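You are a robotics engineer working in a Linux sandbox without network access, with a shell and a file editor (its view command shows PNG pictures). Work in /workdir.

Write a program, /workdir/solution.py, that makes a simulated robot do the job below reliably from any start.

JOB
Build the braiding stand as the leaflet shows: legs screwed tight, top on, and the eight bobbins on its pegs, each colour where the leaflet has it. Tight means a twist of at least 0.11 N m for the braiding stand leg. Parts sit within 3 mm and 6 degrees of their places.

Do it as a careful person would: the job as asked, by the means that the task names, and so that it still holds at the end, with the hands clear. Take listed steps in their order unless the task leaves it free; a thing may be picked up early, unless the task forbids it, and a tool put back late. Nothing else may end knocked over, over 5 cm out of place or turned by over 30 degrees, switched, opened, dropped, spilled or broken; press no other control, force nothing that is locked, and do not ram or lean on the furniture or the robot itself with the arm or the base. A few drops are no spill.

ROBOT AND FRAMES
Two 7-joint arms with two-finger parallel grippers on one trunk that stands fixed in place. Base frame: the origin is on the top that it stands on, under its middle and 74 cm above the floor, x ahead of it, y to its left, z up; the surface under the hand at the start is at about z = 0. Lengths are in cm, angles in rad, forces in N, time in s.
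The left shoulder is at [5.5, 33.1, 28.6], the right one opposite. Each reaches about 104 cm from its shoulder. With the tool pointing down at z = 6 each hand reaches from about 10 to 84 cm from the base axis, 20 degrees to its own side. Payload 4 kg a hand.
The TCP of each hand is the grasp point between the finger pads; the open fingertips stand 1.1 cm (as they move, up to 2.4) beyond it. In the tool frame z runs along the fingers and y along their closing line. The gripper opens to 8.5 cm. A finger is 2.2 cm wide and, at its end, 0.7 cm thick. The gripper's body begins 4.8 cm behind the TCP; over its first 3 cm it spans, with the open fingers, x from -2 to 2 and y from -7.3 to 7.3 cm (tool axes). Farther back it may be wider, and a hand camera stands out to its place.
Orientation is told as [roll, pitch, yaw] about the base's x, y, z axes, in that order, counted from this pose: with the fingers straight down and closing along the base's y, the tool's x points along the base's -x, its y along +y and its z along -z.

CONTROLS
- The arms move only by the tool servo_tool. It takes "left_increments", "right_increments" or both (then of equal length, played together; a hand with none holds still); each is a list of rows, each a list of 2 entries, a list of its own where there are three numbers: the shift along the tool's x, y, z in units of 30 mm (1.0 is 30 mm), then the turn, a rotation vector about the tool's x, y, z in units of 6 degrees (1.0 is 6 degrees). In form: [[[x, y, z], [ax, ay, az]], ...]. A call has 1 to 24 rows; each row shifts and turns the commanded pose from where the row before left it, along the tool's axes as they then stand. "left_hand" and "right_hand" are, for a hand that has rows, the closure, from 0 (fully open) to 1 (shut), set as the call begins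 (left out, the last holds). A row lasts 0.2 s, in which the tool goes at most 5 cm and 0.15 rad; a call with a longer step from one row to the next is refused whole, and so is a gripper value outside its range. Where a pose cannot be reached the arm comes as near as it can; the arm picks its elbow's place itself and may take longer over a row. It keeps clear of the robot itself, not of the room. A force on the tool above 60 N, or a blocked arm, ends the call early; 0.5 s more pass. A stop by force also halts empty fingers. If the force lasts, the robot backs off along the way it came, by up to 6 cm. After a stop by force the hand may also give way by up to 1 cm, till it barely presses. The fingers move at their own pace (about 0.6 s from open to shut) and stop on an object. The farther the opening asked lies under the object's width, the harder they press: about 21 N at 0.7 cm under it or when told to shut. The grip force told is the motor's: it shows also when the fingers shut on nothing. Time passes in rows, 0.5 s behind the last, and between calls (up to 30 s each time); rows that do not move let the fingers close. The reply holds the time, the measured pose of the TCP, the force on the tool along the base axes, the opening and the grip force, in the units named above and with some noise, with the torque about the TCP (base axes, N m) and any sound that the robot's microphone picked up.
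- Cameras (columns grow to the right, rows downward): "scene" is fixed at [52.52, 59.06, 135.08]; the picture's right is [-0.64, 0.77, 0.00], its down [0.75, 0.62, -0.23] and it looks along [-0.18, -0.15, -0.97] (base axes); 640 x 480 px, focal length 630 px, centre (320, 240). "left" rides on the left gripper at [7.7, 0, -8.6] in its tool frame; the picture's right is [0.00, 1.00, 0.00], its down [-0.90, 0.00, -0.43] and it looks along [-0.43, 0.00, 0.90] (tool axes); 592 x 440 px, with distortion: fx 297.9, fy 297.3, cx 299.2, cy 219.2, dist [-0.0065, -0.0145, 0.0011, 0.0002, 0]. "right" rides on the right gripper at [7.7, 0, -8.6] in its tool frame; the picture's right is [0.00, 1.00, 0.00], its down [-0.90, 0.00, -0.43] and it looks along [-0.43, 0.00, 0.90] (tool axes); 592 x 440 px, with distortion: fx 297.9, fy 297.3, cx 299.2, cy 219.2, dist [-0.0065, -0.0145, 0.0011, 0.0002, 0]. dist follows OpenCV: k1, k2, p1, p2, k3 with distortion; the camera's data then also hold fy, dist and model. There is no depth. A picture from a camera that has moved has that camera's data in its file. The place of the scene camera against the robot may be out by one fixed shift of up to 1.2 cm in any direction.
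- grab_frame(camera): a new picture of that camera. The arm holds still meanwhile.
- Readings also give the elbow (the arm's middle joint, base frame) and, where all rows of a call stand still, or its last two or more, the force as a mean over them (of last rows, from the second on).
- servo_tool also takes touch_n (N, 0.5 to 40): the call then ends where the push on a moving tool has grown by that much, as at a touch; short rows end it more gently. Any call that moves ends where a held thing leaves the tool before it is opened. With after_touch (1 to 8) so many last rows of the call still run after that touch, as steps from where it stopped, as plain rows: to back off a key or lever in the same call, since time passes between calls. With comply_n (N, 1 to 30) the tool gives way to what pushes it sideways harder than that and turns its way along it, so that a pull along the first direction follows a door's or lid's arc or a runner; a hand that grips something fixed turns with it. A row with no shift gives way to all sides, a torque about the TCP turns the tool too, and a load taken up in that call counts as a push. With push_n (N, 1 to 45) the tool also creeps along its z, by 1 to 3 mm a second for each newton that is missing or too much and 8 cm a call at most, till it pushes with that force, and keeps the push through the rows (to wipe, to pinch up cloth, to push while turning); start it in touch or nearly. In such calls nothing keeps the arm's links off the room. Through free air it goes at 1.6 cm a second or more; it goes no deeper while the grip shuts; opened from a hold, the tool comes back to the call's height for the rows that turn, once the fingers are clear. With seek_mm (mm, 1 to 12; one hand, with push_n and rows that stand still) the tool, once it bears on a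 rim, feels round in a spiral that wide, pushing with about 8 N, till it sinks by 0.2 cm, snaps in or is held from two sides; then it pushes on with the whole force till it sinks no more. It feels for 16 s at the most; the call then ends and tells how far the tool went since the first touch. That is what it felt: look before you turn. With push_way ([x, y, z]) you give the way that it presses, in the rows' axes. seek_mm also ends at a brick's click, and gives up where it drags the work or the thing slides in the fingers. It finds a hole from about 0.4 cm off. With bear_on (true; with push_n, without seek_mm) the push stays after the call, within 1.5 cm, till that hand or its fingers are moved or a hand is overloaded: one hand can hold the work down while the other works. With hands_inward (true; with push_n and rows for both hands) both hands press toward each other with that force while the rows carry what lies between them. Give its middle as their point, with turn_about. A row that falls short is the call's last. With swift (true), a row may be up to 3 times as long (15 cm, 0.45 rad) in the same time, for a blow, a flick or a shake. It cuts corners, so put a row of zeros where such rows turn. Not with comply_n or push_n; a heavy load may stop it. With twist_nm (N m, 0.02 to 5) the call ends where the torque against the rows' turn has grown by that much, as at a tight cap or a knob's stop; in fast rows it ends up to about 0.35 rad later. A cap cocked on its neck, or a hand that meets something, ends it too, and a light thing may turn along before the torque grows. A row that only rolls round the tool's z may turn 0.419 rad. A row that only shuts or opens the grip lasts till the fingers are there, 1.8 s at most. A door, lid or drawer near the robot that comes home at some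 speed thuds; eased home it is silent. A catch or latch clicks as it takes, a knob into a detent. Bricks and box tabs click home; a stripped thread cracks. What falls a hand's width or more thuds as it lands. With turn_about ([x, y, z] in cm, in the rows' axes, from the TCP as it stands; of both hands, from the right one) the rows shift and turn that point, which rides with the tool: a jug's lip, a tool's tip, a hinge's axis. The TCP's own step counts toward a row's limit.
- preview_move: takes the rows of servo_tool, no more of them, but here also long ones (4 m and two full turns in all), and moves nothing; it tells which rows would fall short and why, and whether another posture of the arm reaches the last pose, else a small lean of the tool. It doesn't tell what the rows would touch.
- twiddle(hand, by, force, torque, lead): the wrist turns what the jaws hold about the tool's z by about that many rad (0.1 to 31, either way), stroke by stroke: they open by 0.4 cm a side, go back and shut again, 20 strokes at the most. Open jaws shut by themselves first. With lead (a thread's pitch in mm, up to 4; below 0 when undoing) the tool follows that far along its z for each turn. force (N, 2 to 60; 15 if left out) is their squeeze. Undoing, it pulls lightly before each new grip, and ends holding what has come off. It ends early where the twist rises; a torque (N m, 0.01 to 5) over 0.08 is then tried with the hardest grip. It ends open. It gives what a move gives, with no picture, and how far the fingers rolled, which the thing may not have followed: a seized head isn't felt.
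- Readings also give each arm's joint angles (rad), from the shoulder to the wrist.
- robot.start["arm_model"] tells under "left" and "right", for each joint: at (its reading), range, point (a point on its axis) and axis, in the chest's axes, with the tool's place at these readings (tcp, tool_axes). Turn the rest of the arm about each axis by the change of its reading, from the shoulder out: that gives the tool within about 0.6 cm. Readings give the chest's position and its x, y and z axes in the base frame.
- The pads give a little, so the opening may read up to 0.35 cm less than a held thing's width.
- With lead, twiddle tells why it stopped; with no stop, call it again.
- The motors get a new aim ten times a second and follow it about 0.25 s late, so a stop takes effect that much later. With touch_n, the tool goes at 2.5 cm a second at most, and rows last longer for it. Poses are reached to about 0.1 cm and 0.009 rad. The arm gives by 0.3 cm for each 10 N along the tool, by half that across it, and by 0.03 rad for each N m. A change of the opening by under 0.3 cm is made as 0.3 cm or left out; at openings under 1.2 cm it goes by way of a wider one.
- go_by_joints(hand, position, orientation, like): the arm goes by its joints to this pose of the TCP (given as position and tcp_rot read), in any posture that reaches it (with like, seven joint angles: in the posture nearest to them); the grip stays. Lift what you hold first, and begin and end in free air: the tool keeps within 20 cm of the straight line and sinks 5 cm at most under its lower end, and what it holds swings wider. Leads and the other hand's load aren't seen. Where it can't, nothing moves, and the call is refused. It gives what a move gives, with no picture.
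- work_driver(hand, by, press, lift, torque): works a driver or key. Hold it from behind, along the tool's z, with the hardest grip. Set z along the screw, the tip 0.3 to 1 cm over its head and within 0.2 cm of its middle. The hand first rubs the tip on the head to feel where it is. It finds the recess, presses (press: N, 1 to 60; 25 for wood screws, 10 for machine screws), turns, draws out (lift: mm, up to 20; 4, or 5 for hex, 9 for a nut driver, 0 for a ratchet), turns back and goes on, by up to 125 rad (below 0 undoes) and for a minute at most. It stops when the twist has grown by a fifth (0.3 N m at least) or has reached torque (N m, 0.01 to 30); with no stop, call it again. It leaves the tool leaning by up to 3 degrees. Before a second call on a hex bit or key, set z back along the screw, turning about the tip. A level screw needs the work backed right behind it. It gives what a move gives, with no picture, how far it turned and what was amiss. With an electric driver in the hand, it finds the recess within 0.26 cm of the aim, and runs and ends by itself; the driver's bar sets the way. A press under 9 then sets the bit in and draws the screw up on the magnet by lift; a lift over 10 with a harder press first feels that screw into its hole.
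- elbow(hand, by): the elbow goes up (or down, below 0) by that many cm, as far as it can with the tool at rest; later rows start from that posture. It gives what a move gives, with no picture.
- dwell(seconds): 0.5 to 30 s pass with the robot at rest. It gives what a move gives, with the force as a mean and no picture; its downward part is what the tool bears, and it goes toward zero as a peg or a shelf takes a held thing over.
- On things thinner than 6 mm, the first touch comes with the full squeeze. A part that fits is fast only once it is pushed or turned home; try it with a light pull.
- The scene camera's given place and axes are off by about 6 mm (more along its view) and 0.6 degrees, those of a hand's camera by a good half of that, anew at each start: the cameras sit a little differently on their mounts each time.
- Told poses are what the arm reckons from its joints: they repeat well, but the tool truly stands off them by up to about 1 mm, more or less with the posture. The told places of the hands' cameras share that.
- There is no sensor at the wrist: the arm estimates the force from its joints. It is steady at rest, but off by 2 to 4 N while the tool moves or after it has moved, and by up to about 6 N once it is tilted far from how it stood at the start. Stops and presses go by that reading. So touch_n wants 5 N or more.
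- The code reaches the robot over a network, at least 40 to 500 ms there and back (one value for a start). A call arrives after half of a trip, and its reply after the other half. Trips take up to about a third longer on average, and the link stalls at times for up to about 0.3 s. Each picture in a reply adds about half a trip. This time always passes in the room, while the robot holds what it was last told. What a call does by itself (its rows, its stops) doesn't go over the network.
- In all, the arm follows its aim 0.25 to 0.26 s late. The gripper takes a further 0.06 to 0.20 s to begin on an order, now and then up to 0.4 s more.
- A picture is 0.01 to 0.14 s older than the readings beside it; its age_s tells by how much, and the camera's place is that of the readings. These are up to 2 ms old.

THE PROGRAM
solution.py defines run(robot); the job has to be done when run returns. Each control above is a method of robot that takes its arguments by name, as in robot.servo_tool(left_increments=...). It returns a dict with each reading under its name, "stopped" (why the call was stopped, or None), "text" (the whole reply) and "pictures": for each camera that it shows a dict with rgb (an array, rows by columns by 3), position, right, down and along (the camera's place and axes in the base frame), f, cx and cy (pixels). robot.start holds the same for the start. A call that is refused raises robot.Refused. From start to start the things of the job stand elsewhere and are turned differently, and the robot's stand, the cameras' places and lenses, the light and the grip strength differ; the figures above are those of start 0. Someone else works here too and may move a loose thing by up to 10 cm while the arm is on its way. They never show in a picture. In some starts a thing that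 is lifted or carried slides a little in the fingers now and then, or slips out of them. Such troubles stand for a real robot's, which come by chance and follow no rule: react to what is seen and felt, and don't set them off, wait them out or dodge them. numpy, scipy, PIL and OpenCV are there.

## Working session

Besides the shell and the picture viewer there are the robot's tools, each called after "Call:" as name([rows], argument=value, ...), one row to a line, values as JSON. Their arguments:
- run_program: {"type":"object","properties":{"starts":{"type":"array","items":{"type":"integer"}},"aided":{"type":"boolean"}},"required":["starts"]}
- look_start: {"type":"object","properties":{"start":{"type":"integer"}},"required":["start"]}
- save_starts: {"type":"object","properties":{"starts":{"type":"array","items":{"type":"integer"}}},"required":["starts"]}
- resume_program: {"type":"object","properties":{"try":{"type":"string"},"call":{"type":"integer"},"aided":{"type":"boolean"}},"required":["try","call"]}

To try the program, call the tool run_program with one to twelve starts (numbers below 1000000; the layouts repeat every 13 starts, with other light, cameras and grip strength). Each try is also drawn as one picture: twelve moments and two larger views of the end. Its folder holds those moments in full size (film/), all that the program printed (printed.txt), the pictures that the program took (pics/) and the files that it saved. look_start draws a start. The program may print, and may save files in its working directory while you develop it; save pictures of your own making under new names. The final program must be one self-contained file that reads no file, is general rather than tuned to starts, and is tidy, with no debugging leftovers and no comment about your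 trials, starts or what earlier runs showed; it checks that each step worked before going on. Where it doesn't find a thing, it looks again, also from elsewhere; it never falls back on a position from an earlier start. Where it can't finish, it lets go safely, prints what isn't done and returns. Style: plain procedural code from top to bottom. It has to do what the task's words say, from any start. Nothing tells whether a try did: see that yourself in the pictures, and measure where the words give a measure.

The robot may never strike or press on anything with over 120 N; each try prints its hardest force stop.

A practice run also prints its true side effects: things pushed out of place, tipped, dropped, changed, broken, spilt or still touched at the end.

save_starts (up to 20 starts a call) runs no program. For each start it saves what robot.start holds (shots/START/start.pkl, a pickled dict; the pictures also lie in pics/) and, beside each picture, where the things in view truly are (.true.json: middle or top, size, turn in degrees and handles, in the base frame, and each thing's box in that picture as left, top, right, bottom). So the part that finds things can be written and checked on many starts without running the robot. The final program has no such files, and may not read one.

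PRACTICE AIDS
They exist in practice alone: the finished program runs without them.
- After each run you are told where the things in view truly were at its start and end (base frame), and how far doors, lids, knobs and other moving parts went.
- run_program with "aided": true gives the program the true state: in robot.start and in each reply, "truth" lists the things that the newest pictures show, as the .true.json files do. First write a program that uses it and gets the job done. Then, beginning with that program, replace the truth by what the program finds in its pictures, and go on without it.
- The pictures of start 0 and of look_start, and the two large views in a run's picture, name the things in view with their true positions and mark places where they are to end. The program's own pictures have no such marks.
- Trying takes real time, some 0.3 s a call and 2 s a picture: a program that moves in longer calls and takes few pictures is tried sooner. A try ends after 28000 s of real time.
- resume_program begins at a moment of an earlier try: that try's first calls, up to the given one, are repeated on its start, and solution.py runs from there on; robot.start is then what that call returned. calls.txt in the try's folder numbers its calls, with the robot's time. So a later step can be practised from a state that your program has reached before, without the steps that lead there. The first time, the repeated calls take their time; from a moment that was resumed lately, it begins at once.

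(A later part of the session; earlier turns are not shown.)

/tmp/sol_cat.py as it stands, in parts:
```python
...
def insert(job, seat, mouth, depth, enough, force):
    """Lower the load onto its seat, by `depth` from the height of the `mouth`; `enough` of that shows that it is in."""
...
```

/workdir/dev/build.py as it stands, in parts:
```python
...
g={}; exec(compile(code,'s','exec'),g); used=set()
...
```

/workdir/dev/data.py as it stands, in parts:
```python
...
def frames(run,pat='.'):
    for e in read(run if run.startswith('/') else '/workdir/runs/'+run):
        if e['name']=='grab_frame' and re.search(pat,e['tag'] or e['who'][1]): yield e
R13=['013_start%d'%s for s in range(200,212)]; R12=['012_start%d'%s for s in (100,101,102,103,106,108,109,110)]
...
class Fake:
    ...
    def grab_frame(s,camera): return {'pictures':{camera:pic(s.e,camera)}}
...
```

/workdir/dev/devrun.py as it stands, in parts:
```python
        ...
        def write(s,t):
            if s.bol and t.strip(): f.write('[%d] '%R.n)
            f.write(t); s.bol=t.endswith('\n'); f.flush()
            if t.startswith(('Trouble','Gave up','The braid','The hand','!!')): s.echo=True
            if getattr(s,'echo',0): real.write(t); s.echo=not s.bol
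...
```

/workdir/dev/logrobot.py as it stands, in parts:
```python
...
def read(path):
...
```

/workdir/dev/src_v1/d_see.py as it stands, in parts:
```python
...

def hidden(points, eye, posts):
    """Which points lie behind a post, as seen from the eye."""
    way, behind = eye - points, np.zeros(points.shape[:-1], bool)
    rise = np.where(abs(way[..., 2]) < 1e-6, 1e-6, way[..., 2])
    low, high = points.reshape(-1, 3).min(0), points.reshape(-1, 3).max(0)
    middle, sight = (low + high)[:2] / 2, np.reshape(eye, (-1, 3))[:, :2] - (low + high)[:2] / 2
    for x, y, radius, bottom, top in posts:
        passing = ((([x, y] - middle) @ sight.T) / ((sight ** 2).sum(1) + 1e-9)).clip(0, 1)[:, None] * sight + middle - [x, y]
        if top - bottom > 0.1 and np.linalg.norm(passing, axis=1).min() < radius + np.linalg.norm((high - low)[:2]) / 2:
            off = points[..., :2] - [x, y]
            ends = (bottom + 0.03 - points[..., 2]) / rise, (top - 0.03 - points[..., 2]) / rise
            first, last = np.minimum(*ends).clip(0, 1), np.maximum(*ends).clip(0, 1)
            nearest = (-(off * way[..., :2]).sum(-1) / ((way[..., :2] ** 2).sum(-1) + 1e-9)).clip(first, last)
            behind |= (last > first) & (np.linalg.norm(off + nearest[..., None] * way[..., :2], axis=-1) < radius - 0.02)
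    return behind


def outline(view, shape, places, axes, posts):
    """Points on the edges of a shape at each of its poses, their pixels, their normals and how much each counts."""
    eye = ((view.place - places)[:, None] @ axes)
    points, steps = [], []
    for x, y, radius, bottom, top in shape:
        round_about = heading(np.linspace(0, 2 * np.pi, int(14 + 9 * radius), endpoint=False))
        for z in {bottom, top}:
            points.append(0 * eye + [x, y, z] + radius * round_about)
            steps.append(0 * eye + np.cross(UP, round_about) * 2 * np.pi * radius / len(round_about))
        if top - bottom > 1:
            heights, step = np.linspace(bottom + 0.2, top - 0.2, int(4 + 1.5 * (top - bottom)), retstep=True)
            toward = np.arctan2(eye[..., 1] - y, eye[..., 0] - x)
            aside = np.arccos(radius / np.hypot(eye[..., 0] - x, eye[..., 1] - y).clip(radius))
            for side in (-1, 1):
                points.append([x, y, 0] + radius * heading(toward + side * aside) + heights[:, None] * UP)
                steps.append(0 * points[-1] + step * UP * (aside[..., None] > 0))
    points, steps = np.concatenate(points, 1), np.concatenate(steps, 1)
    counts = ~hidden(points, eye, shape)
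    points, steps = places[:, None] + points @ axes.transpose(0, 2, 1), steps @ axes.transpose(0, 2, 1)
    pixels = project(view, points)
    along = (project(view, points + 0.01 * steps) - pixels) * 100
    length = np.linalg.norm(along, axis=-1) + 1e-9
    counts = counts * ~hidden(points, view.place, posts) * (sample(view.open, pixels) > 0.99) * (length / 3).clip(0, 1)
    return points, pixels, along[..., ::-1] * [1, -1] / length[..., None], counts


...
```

```bash
cd /workdir/dev; export OMP_NUM_THREADS=1 OPENBLAS_NUM_THREADS=1; python -m cProfile -o /tmp/p.out t_stock.py after 019_start509 | tail -32 | cut -c1-200; python -c "
import pstats; pstats.Stats('/tmp/p.out').sort_stats('cumtime').print_stats('sol_cat',14)" | tail -18
```

```text
leg wood [0.27] tint 0.80 363 [10.59 11.09 14.52] [-0.01  0.02  1.  ]
leg wood [0.65] tint 0.98 299 [ 9.71  7.53 11.24] [ 0. -0.  1.]
leg wood [0.33] tint 0.90 337 [15.84 15.84  9.9 ] [-0.01 -0.02  1.  ]
leg wood [0.26] tint 0.79 280 [13.14 13.04 15.28] [ 0.01 -0.01  1.  ]
leg wood [0.27] tint 0.97 403 [15.51 12.49 14.74] [-0.01 -0.01  1.  ]
leg wood [0.26] tint 0.79 340 [10.51 11.12 14.52] [-0.01  0.02  1.  ]
leg wood [0.35] tint 0.92 340 [15.9 15.9  9.9] [-0.01 -0.03  1.  ]
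leg wood [0.25] tint 0.79 280 [13.16 13.01 15.27] [ 0.01 -0.01  1.  ]
leg wood [0.26] tint 0.97 402 [15.51 12.49 14.74] [-0.01 -0.01  1.  ]
leg wood [0.25] tint 0.79 337 [10.51 11.11 14.53] [-0.01  0.02  1.  ]
top wood [0.8, 0.45, 0.8] tint 0.98 531 [31.35 16.55  1.96] [ 0.03 -0.15  0.99]
bobbin yellow [0.36] tint 0.84 386 [28.27 57.73  1.78] [0. 0. 1.]
bobbin yellow [0.57] tint 0.78 345 [14.37 53.09  2.02] [0. 0. 1.]
bobbin yellow [0.0] tint 0.20 373 [14.45 59.75  2.09] [0. 0. 1.]
bobbin yellow [0.25] tint 0.52 347 [14.57 51.57  2.09] [0. 0. 1.]
bobbin blue [0.75] tint 0.60 403 [34.24 52.9   2.11] [0. 0. 1.]
bobbin blue [0.0] tint 0.40 402 [33.79 53.42  1.91] [0. 0. 1.]
bobbin red [0.68] tint 0.59 362 [20.99 53.03  2.04] [0. 0. 1.]
bobbin red [0.0] tint 0.15 230 [-2.04 24.87  1.81] [0. 0. 1.]
bobbin red [0.0] tint 0.34 375 [20.56 53.78  3.59] [0. 0. 1.]
bobbin red [0.0] tint 0.11 276 [-2.93 43.24  3.66] [0. 0. 1.]
bobbin green [0.77] tint 0.74 407 [34.32 59.51  2.09] [0. 0. 1.]
bobbin green [0.73] tint 0.69 373 [14.45 59.75  2.09] [0. 0. 1.]
bobbin yellow [0.55, 0.56, 0.37] tint 0.77 284 [28.31 57.76  2.03] [ 0.91 -0.41  0.04]
bobbin blue [0.0, 0.0, 0.0] tint 0.12 164 [34.96 51.26  2.02] [-0.36  0.93  0.  ]
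bobbin red [0.0, 0.0, 0.0] tint 0.18 152 [21.22 51.34  2.01] [-0.05  1.   -0.02]
bobbin red [0.0, 0.0, 0.0] tint 0.17 176 [-2.38 26.24  3.82] [-0.72 -0.69 -0.02]
bobbin red [0.0, 0.0, 0.0] tint 0.11 252 [-3.63 42.86  2.47] [-0.28 -0.15  0.95]
leg wood [0.24, 0.23, 0.11] tint 0.62 192 [-1.16 29.4   3.34] [-0.99  0.01  0.15]
leg wood [0.7, 0.47, 0.28] tint 0.98 443 [17.31 16.09 10.23] [-0.18 -0.06  0.98]
stock [] [('lw', [8.1, 13.8, 11.2], 1.0), ('lw', [13.9, 15.3, 11.3], 1.0), ('lw', [9.7, 7.5, 11.2], 1.0), ('tw', [31.3, 16.5, 2.0], 0.99), ('by', [14.4, 53.1, 2.0], 1.0), ('bb', [34.2, 52.9, 2.1], 1.0
019_start509 bobbin t=132.8 foot 0.10 0.2 | [top d=0.08 tilt 9/9 q=0.80] | [leg d=0.19 tilt 2/3 q=0.68] | [leg d=0.15 tilt 11/11 q=0.70] | leg x2 0.18 q>=0.65 | [bobbin d=0.21 tilt 88/90 q=0.56] | bob

   ncalls  tottime  percall  cumtime  percall filename:lineno(function)
        2    0.001    0.000  147.376   73.688 /tmp/sol_cat.py:860(take_stock)
     8722   61.141    0.007  130.967    0.015 /tmp/sol_cat.py:541(hidden)
       78    0.034    0.000   83.096    1.065 /tmp/sol_cat.py:751(fit_thing)
      585    0.107    0.000   83.007    0.142 /tmp/sol_cat.py:634(share)
       11    0.014    0.001   61.318    5.574 /tmp/sol_cat.py:847(find_bobbins)
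        2    0.002    0.001   60.326   30.163 /tmp/sol_cat.py:837(find_stray_leg)
     3149    3.505    0.001   59.655    0.019 /tmp/sol_cat.py:558(outline)
      146    0.351    0.002   54.783    0.375 /tmp/sol_cat.py:584(match)
      270    0.029    0.000   24.363    0.090 /tmp/sol_cat.py:644(tint)
        2    0.009    0.004   18.548    9.274 /tmp/sol_cat.py:817(find_standing_legs)
      163    0.818    0.005    9.182    0.056 /tmp/sol_cat.py:596(fit)
       55    0.004    0.000    8.114    0.148 /tmp/sol_cat.py:739(slide)
        2    0.003    0.001    5.275    2.637 /tmp/sol_cat.py:805(find_top)
     8767    3.169    0.000    4.067    0.000 /tmp/sol_cat.py:524(project)
```

```bash
cd /workdir && python - <<'E'
p='/workdir/src/d_see.py'; s=open(p).read()
a=s.index("def hidden"); b=s.index("def outline")
s=s[:a]+'''def hidden(points, eye, posts):
    """Which points lie behind a post, as seen from the eye."""
    x, y, z = np.ascontiguousarray(points.reshape(-1, 3).T, np.float32)
    dx, dy, dz = np.ascontiguousarray((eye - points).reshape(-1, 3).T + 1e-5, np.float32)
    run, behind = dx * dx + dy * dy + 1e-12, np.zeros(len(x), bool)
    passing = x * dy - y * dx
    for post_x, post_y, radius, bottom, top in np.array(posts, np.float32):
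        if top - bottom > 0.1:
            k = np.flatnonzero((post_x * dy - post_y * dx - passing) ** 2 < radius ** 2 * run)
            off_x, off_y = post_x - x[k], post_y - y[k]
            ends = (bottom + 0.03 - z[k]) / dz[k], (top - 0.03 - z[k]) / dz[k]
            first, last = np.minimum(*ends).clip(0, 1), np.maximum(*ends).clip(0, 1)
            nearest = ((off_x * dx[k] + off_y * dy[k]) / run[k]).clip(first, last)
            behind[k] |= (last > first) & (np.hypot(nearest * dx[k] - off_x, nearest * dy[k] - off_y) < radius - 0.02)
    return behind.reshape(points.shape[:-1])


'''+s[b:]
s=s.replace("    run, behind = dx * dx","    level, behind = dx * dx").replace("radius ** 2 * run)","radius ** 2 * level)").replace("/ run[k])","/ level[k])")
open(p,'w').write(s)
E
cd /workdir/dev; export OMP_NUM_THREADS=1 OPENBLAS_NUM_THREADS=1; python -m cProfile -o /tmp/p.out t_stock.py after 019_start509 | tail -1 | cut -c1-300; python -c "
import pstats; pstats.Stats('/tmp/p.out').sort_stats('cumtime').print_stats('sol_cat',14)" | tail -18; python - <<'E'
import sys; sys.path.insert(0,'/workdir/dev')
from data import *
e=list(frames('019_start511','after'))[-1]; print([t for t in e['reply']['truth'] if t['name'].endswith('leg')])
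E
```

```text
019_start509 bobbin t=28.3 foot 0.10 0.2 | [top d=0.08 tilt 9/9 q=0.80] | [leg d=0.19 tilt 2/3 q=0.68] | [leg d=0.15 tilt 11/11 q=0.70] | leg x2 0.18 q>=0.65 | [bobbin d=0.21 tilt 88/90 q=0.56] | bobbin x5 0.16 q>=0.57

   ncalls  tottime  percall  cumtime  percall filename:lineno(function)
        2    0.001    0.000   35.822   17.911 /tmp/sol_cat.py:860(take_stock)
       78    0.038    0.000   27.853    0.357 /tmp/sol_cat.py:751(fit_thing)
     3149    3.569    0.001   21.587    0.007 /tmp/sol_cat.py:558(outline)
     8722   14.350    0.002   18.630    0.002 /tmp/sol_cat.py:541(hidden)
      146    0.371    0.003   17.664    0.121 /tmp/sol_cat.py:584(match)
       11    0.014    0.001   12.854    1.169 /tmp/sol_cat.py:847(find_bobbins)
        2    0.009    0.004   11.293    5.646 /tmp/sol_cat.py:817(find_standing_legs)
      585    0.101    0.000    9.185    0.016 /tmp/sol_cat.py:634(share)
      163    0.857    0.005    8.327    0.051 /tmp/sol_cat.py:596(fit)
        2    0.002    0.001    8.250    4.125 /tmp/sol_cat.py:837(find_stray_leg)
     8767    3.398    0.000    4.392    0.001 /tmp/sol_cat.py:524(project)
       55    0.004    0.000    4.359    0.079 /tmp/sol_cat.py:739(slide)
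      270    0.031    0.000    3.587    0.013 /tmp/sol_cat.py:644(tint)
        2    0.002    0.001    2.357    1.179 /tmp/sol_cat.py:805(find_top)


[{'name': 'braiding stand leg', 'centre': [74.3, 21.2, -72.9], 'size': [2.2, 2.2, 20.7], 'yaw': 119.0, 'tilt': 90, 'foot_top_z': [-74.1, -71.6]}, {'name': 'braiding stand leg', 'centre': [9.8, 10.7, 11.1], 'size': [2.2, 2.2, 20.7], 'yaw': 92.0, 'tilt': 0, 'foot_top_z': [0.8, 21.5]}, {'name': 'braiding stand leg', 'centre': [16.0, 17.3, 11.1], 'size': [2.2, 2.2, 20.7], 'yaw': 92.0, 'tilt': 0, 'foot_top_z': [0.8, 21.5]}, {'name': 'braiding stand leg', 'centre': [9.6, 17.1, 11.1], 'size': [2.2, 2.2, 20.7], 'yaw': 92.0, 'tilt': 0, 'foot_top_z': [0.8, 21.5]}]
```

```bash
cd /workdir/dev; python - <<'E'
from data import *
for r in R12+R13+['014_start%d'%s for s in range(300,312)]:
    L=read('/workdir/runs/'+r); last=None
    for i,e in enumerate(L):
        if 'left_hand' in e['kw'] and e['kw']['left_hand']>0: last=e
        st=e['reply'].get('stopped')
        if st and 'touch' not in st and 'twist' not in st:
            print(r,e['n'],e['who'][1:4],'n-since-grip',e['n']-last['n'],'dt %.1f'%(e['reply']['t']-last['reply']['t']),(np.array(e['reply']['left_position'])-last['reply']['left_position']).round(1),last['reply']['left_opening'],e['reply']['left_opening'],st[:70])
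E
```

```text
013_start200 44 ['glide', 'do_leg', 'run'] n-since-grip 9 dt 12.4 [ 5.4 22.1  0.7] 2.15 2.15 stopped in row 7 (left hand): the force on the tool changed by as much
013_start200 70 ['glide', 'do_leg', 'run'] n-since-grip 8 dt 11.8 [13.3 28.4  0.7] 2.18 2.18 stopped in row 7 (left hand): the force on the tool changed by as much
013_start200 95 ['glide', 'do_leg', 'run'] n-since-grip 9 dt 12.6 [12.1 20.5  0.7] 2.15 2.15 stopped in row 7 (left hand): the force on the tool changed by as much
013_start200 121 ['glide', 'do_leg', 'run'] n-since-grip 8 dt 11.7 [18.8 14.   0.7] 2.18 2.18 stopped in row 7 (left hand): the force on the tool changed by as much
013_start200 171 ['glide', 'do_bobbin', 'run'] n-since-grip 9 dt 11.0 [ -2.2 -22.6   1.8] 3.59 3.59 stopped in row 7 (left hand): the force on the tool changed by as much
013_start200 190 ['glide', 'do_bobbin', 'run'] n-since-grip 10 dt 10.2 [ -3.3 -10.9   1.8] 3.59 3.59 stopped in row 6 (left hand): the force on the tool changed by as much
013_start200 208 ['glide', 'do_bobbin', 'run'] n-since-grip 9 dt 11.3 [ 16.3 -19.2   1.8] 3.59 3.59 stopped in row 6 (left hand): the force on the tool changed by as much
013_start200 229 ['glide', 'do_bobbin', 'run'] n-since-grip 10 dt 13.0 [ 14.5 -17.9   1.8] 3.55 3.55 stopped in row 7 (left hand): the force on the tool changed by as much
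013_start200 265 ['glide', 'do_bobbin', 'run'] n-since-grip 10 dt 13.9 [  1.3 -35.    1.8] 3.59 3.59 stopped in row 6 (left hand): the force on the tool changed by as much
013_start200 312 ['glide', 'do_top', 'run'] n-since-grip 10 dt 13.1 [-5.4 29.5 20.2] 5.97 5.97 stopped in row 6 (left hand): the force on the tool changed by as much
013_start201 44 ['glide', 'do_leg', 'run'] n-since-grip 9 dt 14.0 [10.6 30.5  0.7] 2.16 2.16 stopped in row 7 (left hand): the force on the tool changed by as much
013_start201 68 ['glide', 'do_leg', 'run'] n-since-grip 9 dt 12.7 [16.3 25.   0.7] 2.19 2.19 stopped in row 7 (left hand): the force on the tool changed by as much
013_start201 92 ['glide', 'do_leg', 'run'] n-since-grip 6 dt 9.6 [17.  21.9  1.9] 2.19 2.16 stopped in row 4 (left hand): the force on the tool changed by as much
013_start202 44 ['glide', 'do_leg', 'run'] n-since-grip 9 dt 14.4 [ 8.7 31.1  0.7] 2.21 2.21 stopped in row 7 (left hand): the force on the tool changed by as much
013_start202 69 ['glide', 'do_leg', 'run'] n-since-grip 9 dt 15.2 [22.2 33.1  0.7] 2.21 2.18 stopped in row 7 (left hand): the force on the tool changed by as much
013_start202 96 ['glide', 'do_leg', 'run'] n-since-grip 9 dt 13.4 [10.8 17.7  0.7] 2.21 2.21 stopped in row 7 (left hand): the force on the tool changed by as much
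013_start202 123 ['glide', 'do_leg', 'run'] n-since-grip 9 dt 14.5 [24.  19.8  0.7] 2.18 2.18 stopped in row 7 (left hand): the force on the tool changed by as much
013_start202 150 ['glide', 'do_bobbin', 'run'] n-since-grip 11 dt 14.7 [ -7.1 -30.3   1.9] 3.6 3.6 stopped in row 6 (left hand): the force on the tool changed by as much
013_start202 227 ['glide', 'do_bobbin', 'run'] n-since-grip 9 dt 12.6 [ 14.8 -16.4   3.9] 3.6 3.6 stopped in row 4 (left hand): the force on the tool changed by as much
013_start202 284 ['glide', 'do_bobbin', 'run'] n-since-grip 12 dt 19.3 [  9.8 -33.1   1.8] 3.6 3.6 stopped in row 7 (left hand): the force on the tool changed by as much
013_start202 307 ['glide', 'do_top', 'run'] n-since-grip 7 dt 10.3 [-5.6 28.4 21.5] 5.95 5.95 stopped in row 4 (left hand): the force on the tool changed by as much
013_start203 45 ['glide', 'do_leg', 'run'] n-since-grip 10 dt 13.8 [10.2 29.2  0.7] 2.2 2.2 stopped in row 7 (left hand): the force on the tool changed by as much
013_start203 66 ['glide', 'do_leg', 'run'] n-since-grip 6 dt 10.2 [23.4 29.1  0.7] 2.17 2.17 stopped in row 7 (left hand): the force on the tool changed by as much
013_start203 90 ['glide', 'do_leg', 'run'] n-since-grip 9 dt 11.5 [ 9.5 15.4  0.7] 2.17 2.17 stopped in row 7 (left hand): the force on the tool changed by as much
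013_start203 117 ['glide', 'do_leg', 'run'] n-since-grip 9 dt 12.6 [23.2 15.2  0.7] 2.17 2.17 stopped in row 7 (left hand): the force on the tool changed by as much
013_start203 227 ['glide', 'do_bobbin', 'run'] n-since-grip 11 dt 14.0 [ 19.1 -16.3   1.8] 3.61 3.61 stopped in row 6 (left hand): the force on the tool changed by as much
013_start203 308 ['glide', 'do_top', 'run'] n-since-grip 7 dt 9.4 [-6.6 27.7 20.3] 5.97 5.97 stopped in row 7 (left hand): the force on the tool changed by as much
013_start204 40 ['glide', 'do_leg', 'run'] n-since-grip 8 dt 12.7 [ 5.9 31.8  0.7] 2.16 2.16 stopped in row 7 (left hand): the force on the tool changed by as much
013_start204 64 ['glide', 'do_leg', 'run'] n-since-grip 9 dt 12.1 [12.4 25.6  1.4] 2.21 2.21 stopped in row 5 (left hand): the force on the tool changed by as much
013_start205 38 ['glide', 'do_leg', 'run'] n-since-grip 6 dt 10.1 [ 9.1 26.1  0.7] 2.16 2.16 stopped in row 7 (left hand): the force on the tool changed by as much
013_start205 63 ['glide', 'do_leg', 'run'] n-since-grip 9 dt 13.0 [16.8 19.8  0.7] 2.2 2.2 stopped in row 7 (left hand): the force on the tool changed by as much
013_start205 87 ['glide', 'do_leg', 'run'] n-since-grip 8 dt 11.4 [15.9 12.9  0.7] 2.16 2.16 stopped in row 7 (left hand): the force on the tool changed by as much
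013_start205 112 ['glide', 'do_leg', 'run'] n-since-grip 9 dt 12.2 [22.9 19.1  0.7] 2.16 2.16 stopped in row 7 (left hand): the force on the tool changed by as much
013_start205 137 ['glide', 'do_bobbin', 'run'] n-since-grip 9 dt 15.2 [  3.3 -26.    2.1] 3.6 3.6 stopped in row 7 (left hand): the force on the tool changed by as much
013_start205 157 ['glide', 'do_bobbin', 'run'] n-since-grip 8 dt 10.1 [ -9.7 -22.9   1.8] 3.6 3.6 stopped in row 6 (left hand): the force on the tool changed by as much
013_start205 197 ['glide', 'do_bobbin', 'run'] n-since-grip 10 dt 12.7 [ 10.4 -18.3   1.8] 3.56 3.56 stopped in row 7 (left hand): the force on the tool changed by as much
013_start205 216 ['glide', 'do_bobbin', 'run'] n-since-grip 8 dt 10.4 [  8.3 -17.    1.8] 3.6 3.6 stopped in row 6 (left hand): the force on the tool changed by as much
013_start205 253 ['glide', 'do_bobbin', 'run'] n-since-grip 11 dt 15.1 [ -4.5 -34.4   1.8] 3.6 3.6 stopped in row 7 (left hand): the force on the tool changed by as much
013_start205 266 ['follow', 'leg_to', 'travel'] n-since-grip 3 dt 2.7 [ 0.  -0.2  5. ] 3.6 0.0 stopped in row 1 (left hand): the held thing left the tool; the comman
013_start206 44 ['glide', 'do_leg', 'run'] n-since-grip 9 dt 11.6 [10.5 31.4  0.7] 2.15 2.15 stopped in row 7 (left hand): the force on the tool changed by as much
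013_start206 68 ['glide', 'do_leg', 'run'] n-since-grip 6 dt 8.3 [18.7 25.1  0.7] 2.15 2.15 stopped in row 7 (left hand): the force on the tool changed by as much
013_start206 93 ['glide', 'do_leg', 'run'] n-since-grip 9 dt 10.2 [17.2 19.1  0.7] 2.15 2.15 stopped in row 7 (left hand): the force on the tool changed by as much
013_start206 116 ['glide', 'do_leg', 'run'] n-since-grip 8 dt 9.8 [23.7 25.2  0.7] 2.15 2.15 stopped in row 7 (left hand): the force on the tool changed by as much
013_start206 144 ['glide', 'do_bobbin', 'run'] n-since-grip 12 dt 15.8 [  2.3 -25.5   1.8] 3.55 3.55 stopped in row 6 (left hand): the force on the tool changed by as much
013_start206 224 ['glide', 'do_bobbin', 'run'] n-since-grip 8 dt 8.4 [  8.7 -16.5   1.8] 3.55 3.55 stopped in row 6 (left hand): the force on the tool changed by as much
013_start206 307 ['glide', 'do_top', 'run'] n-since-grip 8 dt 10.0 [-6.1 34.3 20.2] 5.95 5.95 stopped in row 6 (left hand): the force on the tool changed by as much
013_start207 42 ['glide', 'do_leg', 'run'] n-since-grip 10 dt 18.7 [11.1 32.3  0.7] 2.16 2.16 stopped in row 7 (left hand): the force on the tool changed by as much
013_start207 67 ['glide', 'do_leg', 'run'] n-since-grip 9 dt 15.9 [16.7 25.5  0.7] 2.19 2.19 stopped in row 7 (left hand): the force on the tool changed by as much
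013_start207 92 ['glide', 'do_leg', 'run'] n-since-grip 7 dt 13.2 [16.5 23.2  0.7] 2.19 2.19 stopped in row 7 (left hand): the force on the tool changed by as much
013_start207 119 ['glide', 'do_leg', 'run'] n-since-grip 9 dt 16.6 [22.1 16.3  0.7] 2.19 2.16 stopped in row 7 (left hand): the force on the tool changed by as much
013_start207 144 ['glide', 'do_bobbin', 'run'] n-since-grip 9 dt 14.2 [ -3.4 -26.3   1.9] 3.6 3.6 stopped in row 7 (left hand): the force on the tool changed by as much
013_start207 162 ['glide', 'do_bobbin', 'run'] n-since-grip 8 dt 11.1 [ 11.1 -12.4   1.8] 3.6 3.6 stopped in row 6 (left hand): the force on the tool changed by as much
013_start207 179 ['glide', 'do_bobbin', 'run'] n-since-grip 8 dt 10.9 [-3.8 -8.1  1.8] 3.6 3.6 stopped in row 6 (left hand): the force on the tool changed by as much
013_start207 196 ['glide', 'do_bobbin', 'run'] n-since-grip 8 dt 11.8 [ 17.4 -14.7   4. ] 3.6 3.6 stopped in row 3 (left hand): the force on the tool changed by as much
013_start207 215 ['glide', 'do_bobbin', 'run'] n-since-grip 8 dt 13.9 [ 14.3 -14.6   1.8] 3.6 3.6 stopped in row 6 (left hand): the force on the tool changed by as much
013_start207 251 ['glide', 'do_bobbin', 'run'] n-since-grip 9 dt 16.3 [  1.3 -32.6   2.1] 3.6 3.6 stopped in row 6 (left hand): the force on the tool changed by as much
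013_start207 295 ['glide', 'do_top', 'run'] n-since-grip 7 dt 11.9 [-6.3 26.1 20.2] 5.97 5.97 stopped in row 6 (left hand): the force on the tool changed by as much
013_start208 39 ['glide', 'do_leg', 'run'] n-since-grip 7 dt 12.1 [ 9.9 28.   0.7] 2.21 2.21 stopped in row 7 (left hand): the force on the tool changed by as much
013_start208 64 ['glide', 'do_leg', 'run'] n-since-grip 7 dt 13.2 [23.1 30.3  0.7] 2.16 2.16 stopped in row 7 (left hand): the force on the tool changed by as much
013_start208 88 ['glide', 'do_leg', 'run'] n-since-grip 9 dt 13.4 [12.3 14.8  0.7] 2.21 2.16 stopped in row 7 (left hand): the force on the tool changed by as much
013_start208 109 ['glide', 'do_leg', 'run'] n-since-grip 6 dt 11.4 [25.3 17.   0.7] 2.16 2.16 stopped in row 7 (left hand): the force on the tool changed by as much
013_start208 155 ['glide', 'do_bobbin', 'run'] n-since-grip 9 dt 10.9 [  7.2 -13.7   1.8] 3.61 3.61 stopped in row 6 (left hand): the force on the tool changed by as much
013_start208 173 ['glide', 'do_bobbin', 'run'] n-since-grip 9 dt 9.9 [ -7.3 -13.2   3.9] 3.61 3.61 stopped in row 3 (left hand): the force on the tool changed by as much
013_start208 229 ['glide', 'do_bobbin', 'run'] n-since-grip 8 dt 12.3 [ 10.7 -24.5   1.8] 3.61 3.61 stopped in row 6 (left hand): the force on the tool changed by as much
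013_start208 268 ['glide', 'do_bobbin', 'run'] n-since-grip 10 dt 17.3 [ 12.5 -33.1   1.8] 3.61 3.61 stopped in row 7 (left hand): the force on the tool changed by as much
013_start208 291 ['glide', 'do_top', 'run'] n-since-grip 7 dt 11.0 [-4.1 28.4 20.2] 5.96 5.96 stopped in row 7 (left hand): the force on the tool changed by as much
013_start209 39 ['glide', 'do_leg', 'run'] n-since-grip 7 dt 12.1 [ 8.2 31.   1. ] 2.16 2.16 stopped in row 6 (left hand): the force on the tool changed by as much
013_start209 65 ['glide', 'do_leg', 'run'] n-since-grip 9 dt 15.5 [21.7 32.5  0.7] 2.2 2.2 stopped in row 7 (left hand): the force on the tool changed by as much
013_start209 90 ['glide', 'do_leg', 'run'] n-since-grip 9 dt 13.6 [ 9.6 17.6  0.7] 2.2 2.2 stopped in row 7 (left hand): the force on the tool changed by as much
013_start209 113 ['glide', 'do_leg', 'run'] n-since-grip 8 dt 13.9 [23.1 18.9  0.7] 2.2 2.2 stopped in row 7 (left hand): the force on the tool changed by as much
013_start209 130 ['glide', 'do_bobbin', 'run'] n-since-grip 1 dt 1.4 [-0.   0.1  4.7] 3.6 0.0 stopped in row 4 (left hand): the held thing left the tool; the comman
013_start210 35 ['glide', 'do_leg', 'run'] n-since-grip 9 dt 13.4 [ 8.5 28.9  0.7] 2.21 2.21 stopped in row 7 (left hand): the force on the tool changed by as much
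013_start210 59 ['glide', 'do_leg', 'run'] n-since-grip 7 dt 10.7 [17.3 22.3  0.7] 2.21 2.21 stopped in row 7 (left hand): the force on the tool changed by as much
013_start210 80 ['glide', 'do_leg', 'run'] n-since-grip 6 dt 9.7 [15.8 17.   0.7] 2.21 2.21 stopped in row 7 (left hand): the force on the tool changed by as much
013_start210 104 ['glide', 'do_leg', 'run'] n-since-grip 9 dt 12.0 [21.3 22.2  0.7] 2.21 2.21 stopped in row 7 (left hand): the force on the tool changed by as much
013_start210 131 ['glide', 'do_bobbin', 'run'] n-since-grip 10 dt 15.8 [  3.2 -22.4   1.8] 3.61 3.61 stopped in row 6 (left hand): the force on the tool changed by as much
013_start210 170 ['glide', 'do_bobbin', 'run'] n-since-grip 10 dt 12.8 [  5.3 -16.    1.8] 3.61 3.61 stopped in row 7 (left hand): the force on the tool changed by as much
013_start210 188 ['glide', 'do_bobbin', 'run'] n-since-grip 9 dt 10.0 [ -1.6 -11.    1.8] 3.61 3.61 stopped in row 7 (left hand): the force on the tool changed by as much
013_start210 210 ['glide', 'do_bobbin', 'run'] n-since-grip 11 dt 15.1 [ 15.3 -17.5   2.1] 3.61 3.61 stopped in row 7 (left hand): the force on the tool changed by as much
013_start210 227 ['glide', 'do_bobbin', 'run'] n-since-grip 8 dt 11.7 [  7.6 -24.3   1.8] 3.61 3.61 stopped in row 7 (left hand): the force on the tool changed by as much
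013_start210 244 ['glide', 'do_bobbin', 'run'] n-since-grip 8 dt 12.3 [ -4.7 -34.6   1.8] 3.56 3.56 stopped in row 7 (left hand): the force on the tool changed by as much
013_start210 264 ['glide', 'do_bobbin', 'run'] n-since-grip 10 dt 15.3 [  7.5 -34.5   2.3] 3.56 3.56 stopped in row 7 (left hand): the force on the tool changed by as much
013_start210 283 ['follow', 'leg_to', 'travel'] n-since-grip 3 dt 4.8 [ 1.9 13.8 24.3] 5.96 0.0 stopped in row 11 (left hand): the held thing left the tool; the comma
013_start211 40 ['glide', 'do_leg', 'run'] n-since-grip 8 dt 12.6 [12.8 28.8  0.7] 2.2 2.2 stopped in row 7 (left hand): the force on the tool changed by as much
013_start211 63 ['glide', 'do_leg', 'run'] n-since-grip 7 dt 10.6 [26.4 29.5  0.7] 2.16 2.16 stopped in row 7 (left hand): the force on the tool changed by as much
013_start211 88 ['glide', 'do_leg', 'run'] n-since-grip 9 dt 12.3 [13.4 15.2  0.7] 2.2 2.2 stopped in row 7 (left hand): the force on the tool changed by as much
013_start211 114 ['glide', 'do_leg', 'run'] n-since-grip 9 dt 13.6 [27.  15.6  0.7] 2.2 2.2 stopped in row 7 (left hand): the force on the tool changed by as much
013_start211 138 ['glide', 'do_bobbin', 'run'] n-since-grip 8 dt 10.1 [-10.9 -29.2   3.8] 3.6 3.6 stopped in row 4 (left hand): the force on the tool changed by as much
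013_start211 191 ['glide', 'do_bobbin', 'run'] n-since-grip 10 dt 10.3 [ -5.5 -10.5   1.8] 3.6 3.6 stopped in row 6 (left hand): the force on the tool changed by as much
013_start211 247 ['glide', 'do_bobbin', 'run'] n-since-grip 8 dt 10.5 [ -5.3 -34.3   2.2] 3.6 3.56 stopped in row 6 (left hand): the force on the tool changed by as much
013_start211 258 ['glide', 'do_bobbin', 'run'] n-since-grip 1 dt 1.6 [0.  0.1 5. ] 3.6 1.16 stopped in row 4 (left hand): the held thing left the tool; the comman
```

```bash
cd /workdir; cat > dev/inject.py <<'E'
import numpy as np, pickle
from types import SimpleNamespace as NS
def install(g,R,args):
    """args: key=value; slips leg=1 bobbin=2 top=1 ; only=legs ; lie=1 (lay a bobbin down) ; putback=1"""
    opt=dict(a.split('=') for a in args)
    rng=np.random.default_rng(int(abs(R.start['pictures']['left']['rgb'][::7,::7].astype(int).sum()))%100000+int(opt.get('seed',0)))
    picks={'leg':set(rng.permutation(4)[:int(opt.get('leg',0))]),'bobbin':set(rng.permutation(8)[:int(opt.get('bobbin',0))]),'top':set(range(int(opt.get('top',0))))}
    backs={'leg':{int(rng.integers(4))},'bobbin':{int(rng.integers(8))},'top':{0}} if 'putback' in opt else {}
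    st=NS(rows=None,step=None,injected=0,back=False,surveys=0)
    attempt=g['attempt']
    def att(job,step,*d):
        name=step.__name__[6:]; st.surveys=0; st.injected=0
        if opt.get('only')=='legs' and name in('bobbin','top'): return
        if opt.get('only')=='nobobbins' and name=='bobbin': return
        if opt.get('only')=='bobbins' and name in('leg','top'): return
        st.arm=name in picks and d[0] in picks[name]; st.back=name in backs and d[0] in backs[name]; st.step=(name,d[0] if name in picks else None)
        return attempt(job,step,*d)
    g['attempt']=att
    send=g['send']
    def snd(job,rows,hand='left',**o):
        if job.held and st.arm and not o:
            if st.rows is None: st.rows=int(rng.uniform(float(opt.get('lo',3)),float(opt.get('hi',20))))
            if st.rows<len(rows):
                if st.rows: send(job,rows[:st.rows])
                w=job.held.part.width; th=g['load'](job)
                print('!! slip of',st.step,'at',g['middle'](th).round(1),'tilt',np.degrees(np.arccos(th.axes[2,2].clip(-1,1))).round())
                send(job,[g['STILL']],left_hand=1-(w+0.7)/8.5); send(job,[g['STILL']]*2)
                z=g['tool_pose'](job)[0][2]
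                job.reading=dict(job.reading,stopped='the held thing left the tool (injected)',left_opening=w-0.8); st.arm=False; st.rows=None; st.injected=1
                return False
            st.rows-=len(rows)
        return send(job,rows,hand,**o)
    g['send']=snd
    insert=g['insert']
    def ins(job,*a):
        if st.back:
            st.back=False; print('!! put back',st.step); g['put_back'](job); raise g['Trouble']('injected put back')
        return insert(job,*a)
    g['insert']=ins
    survey=g['survey']
    def sur(job,*a):
        try: return survey(job,*a)
        except g['Trouble'] as t:
            if 'cannot find' in str(t):
                tr=R.grab_frame(camera='scene').get('truth',[]); kit=[x for x in tr if x['name'].startswith('braiding')]
                print('!! scene:',[(x['name'][-6:],x['centre'],x['tilt']) for x in kit if x['tilt'] or x['centre'][2]<0 or x['name'].endswith('top')])
                st.surveys+=1
                if st.surveys>=2 or any(x['centre'][2]<-20 and x['name'].endswith(st.step[0]) for x in kit):
                    if st.step[0]=='bobbin': print('!! faking',st.step); job.built.add(st.step)
                    else: raise SystemExit('lost')
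            raise
    g['survey']=sur
E
python dev/build.py dev bobbin=2 top=1 lo=6 hi=18
```

```text
1410 lines
unused: ['_run']
twice: set()
```

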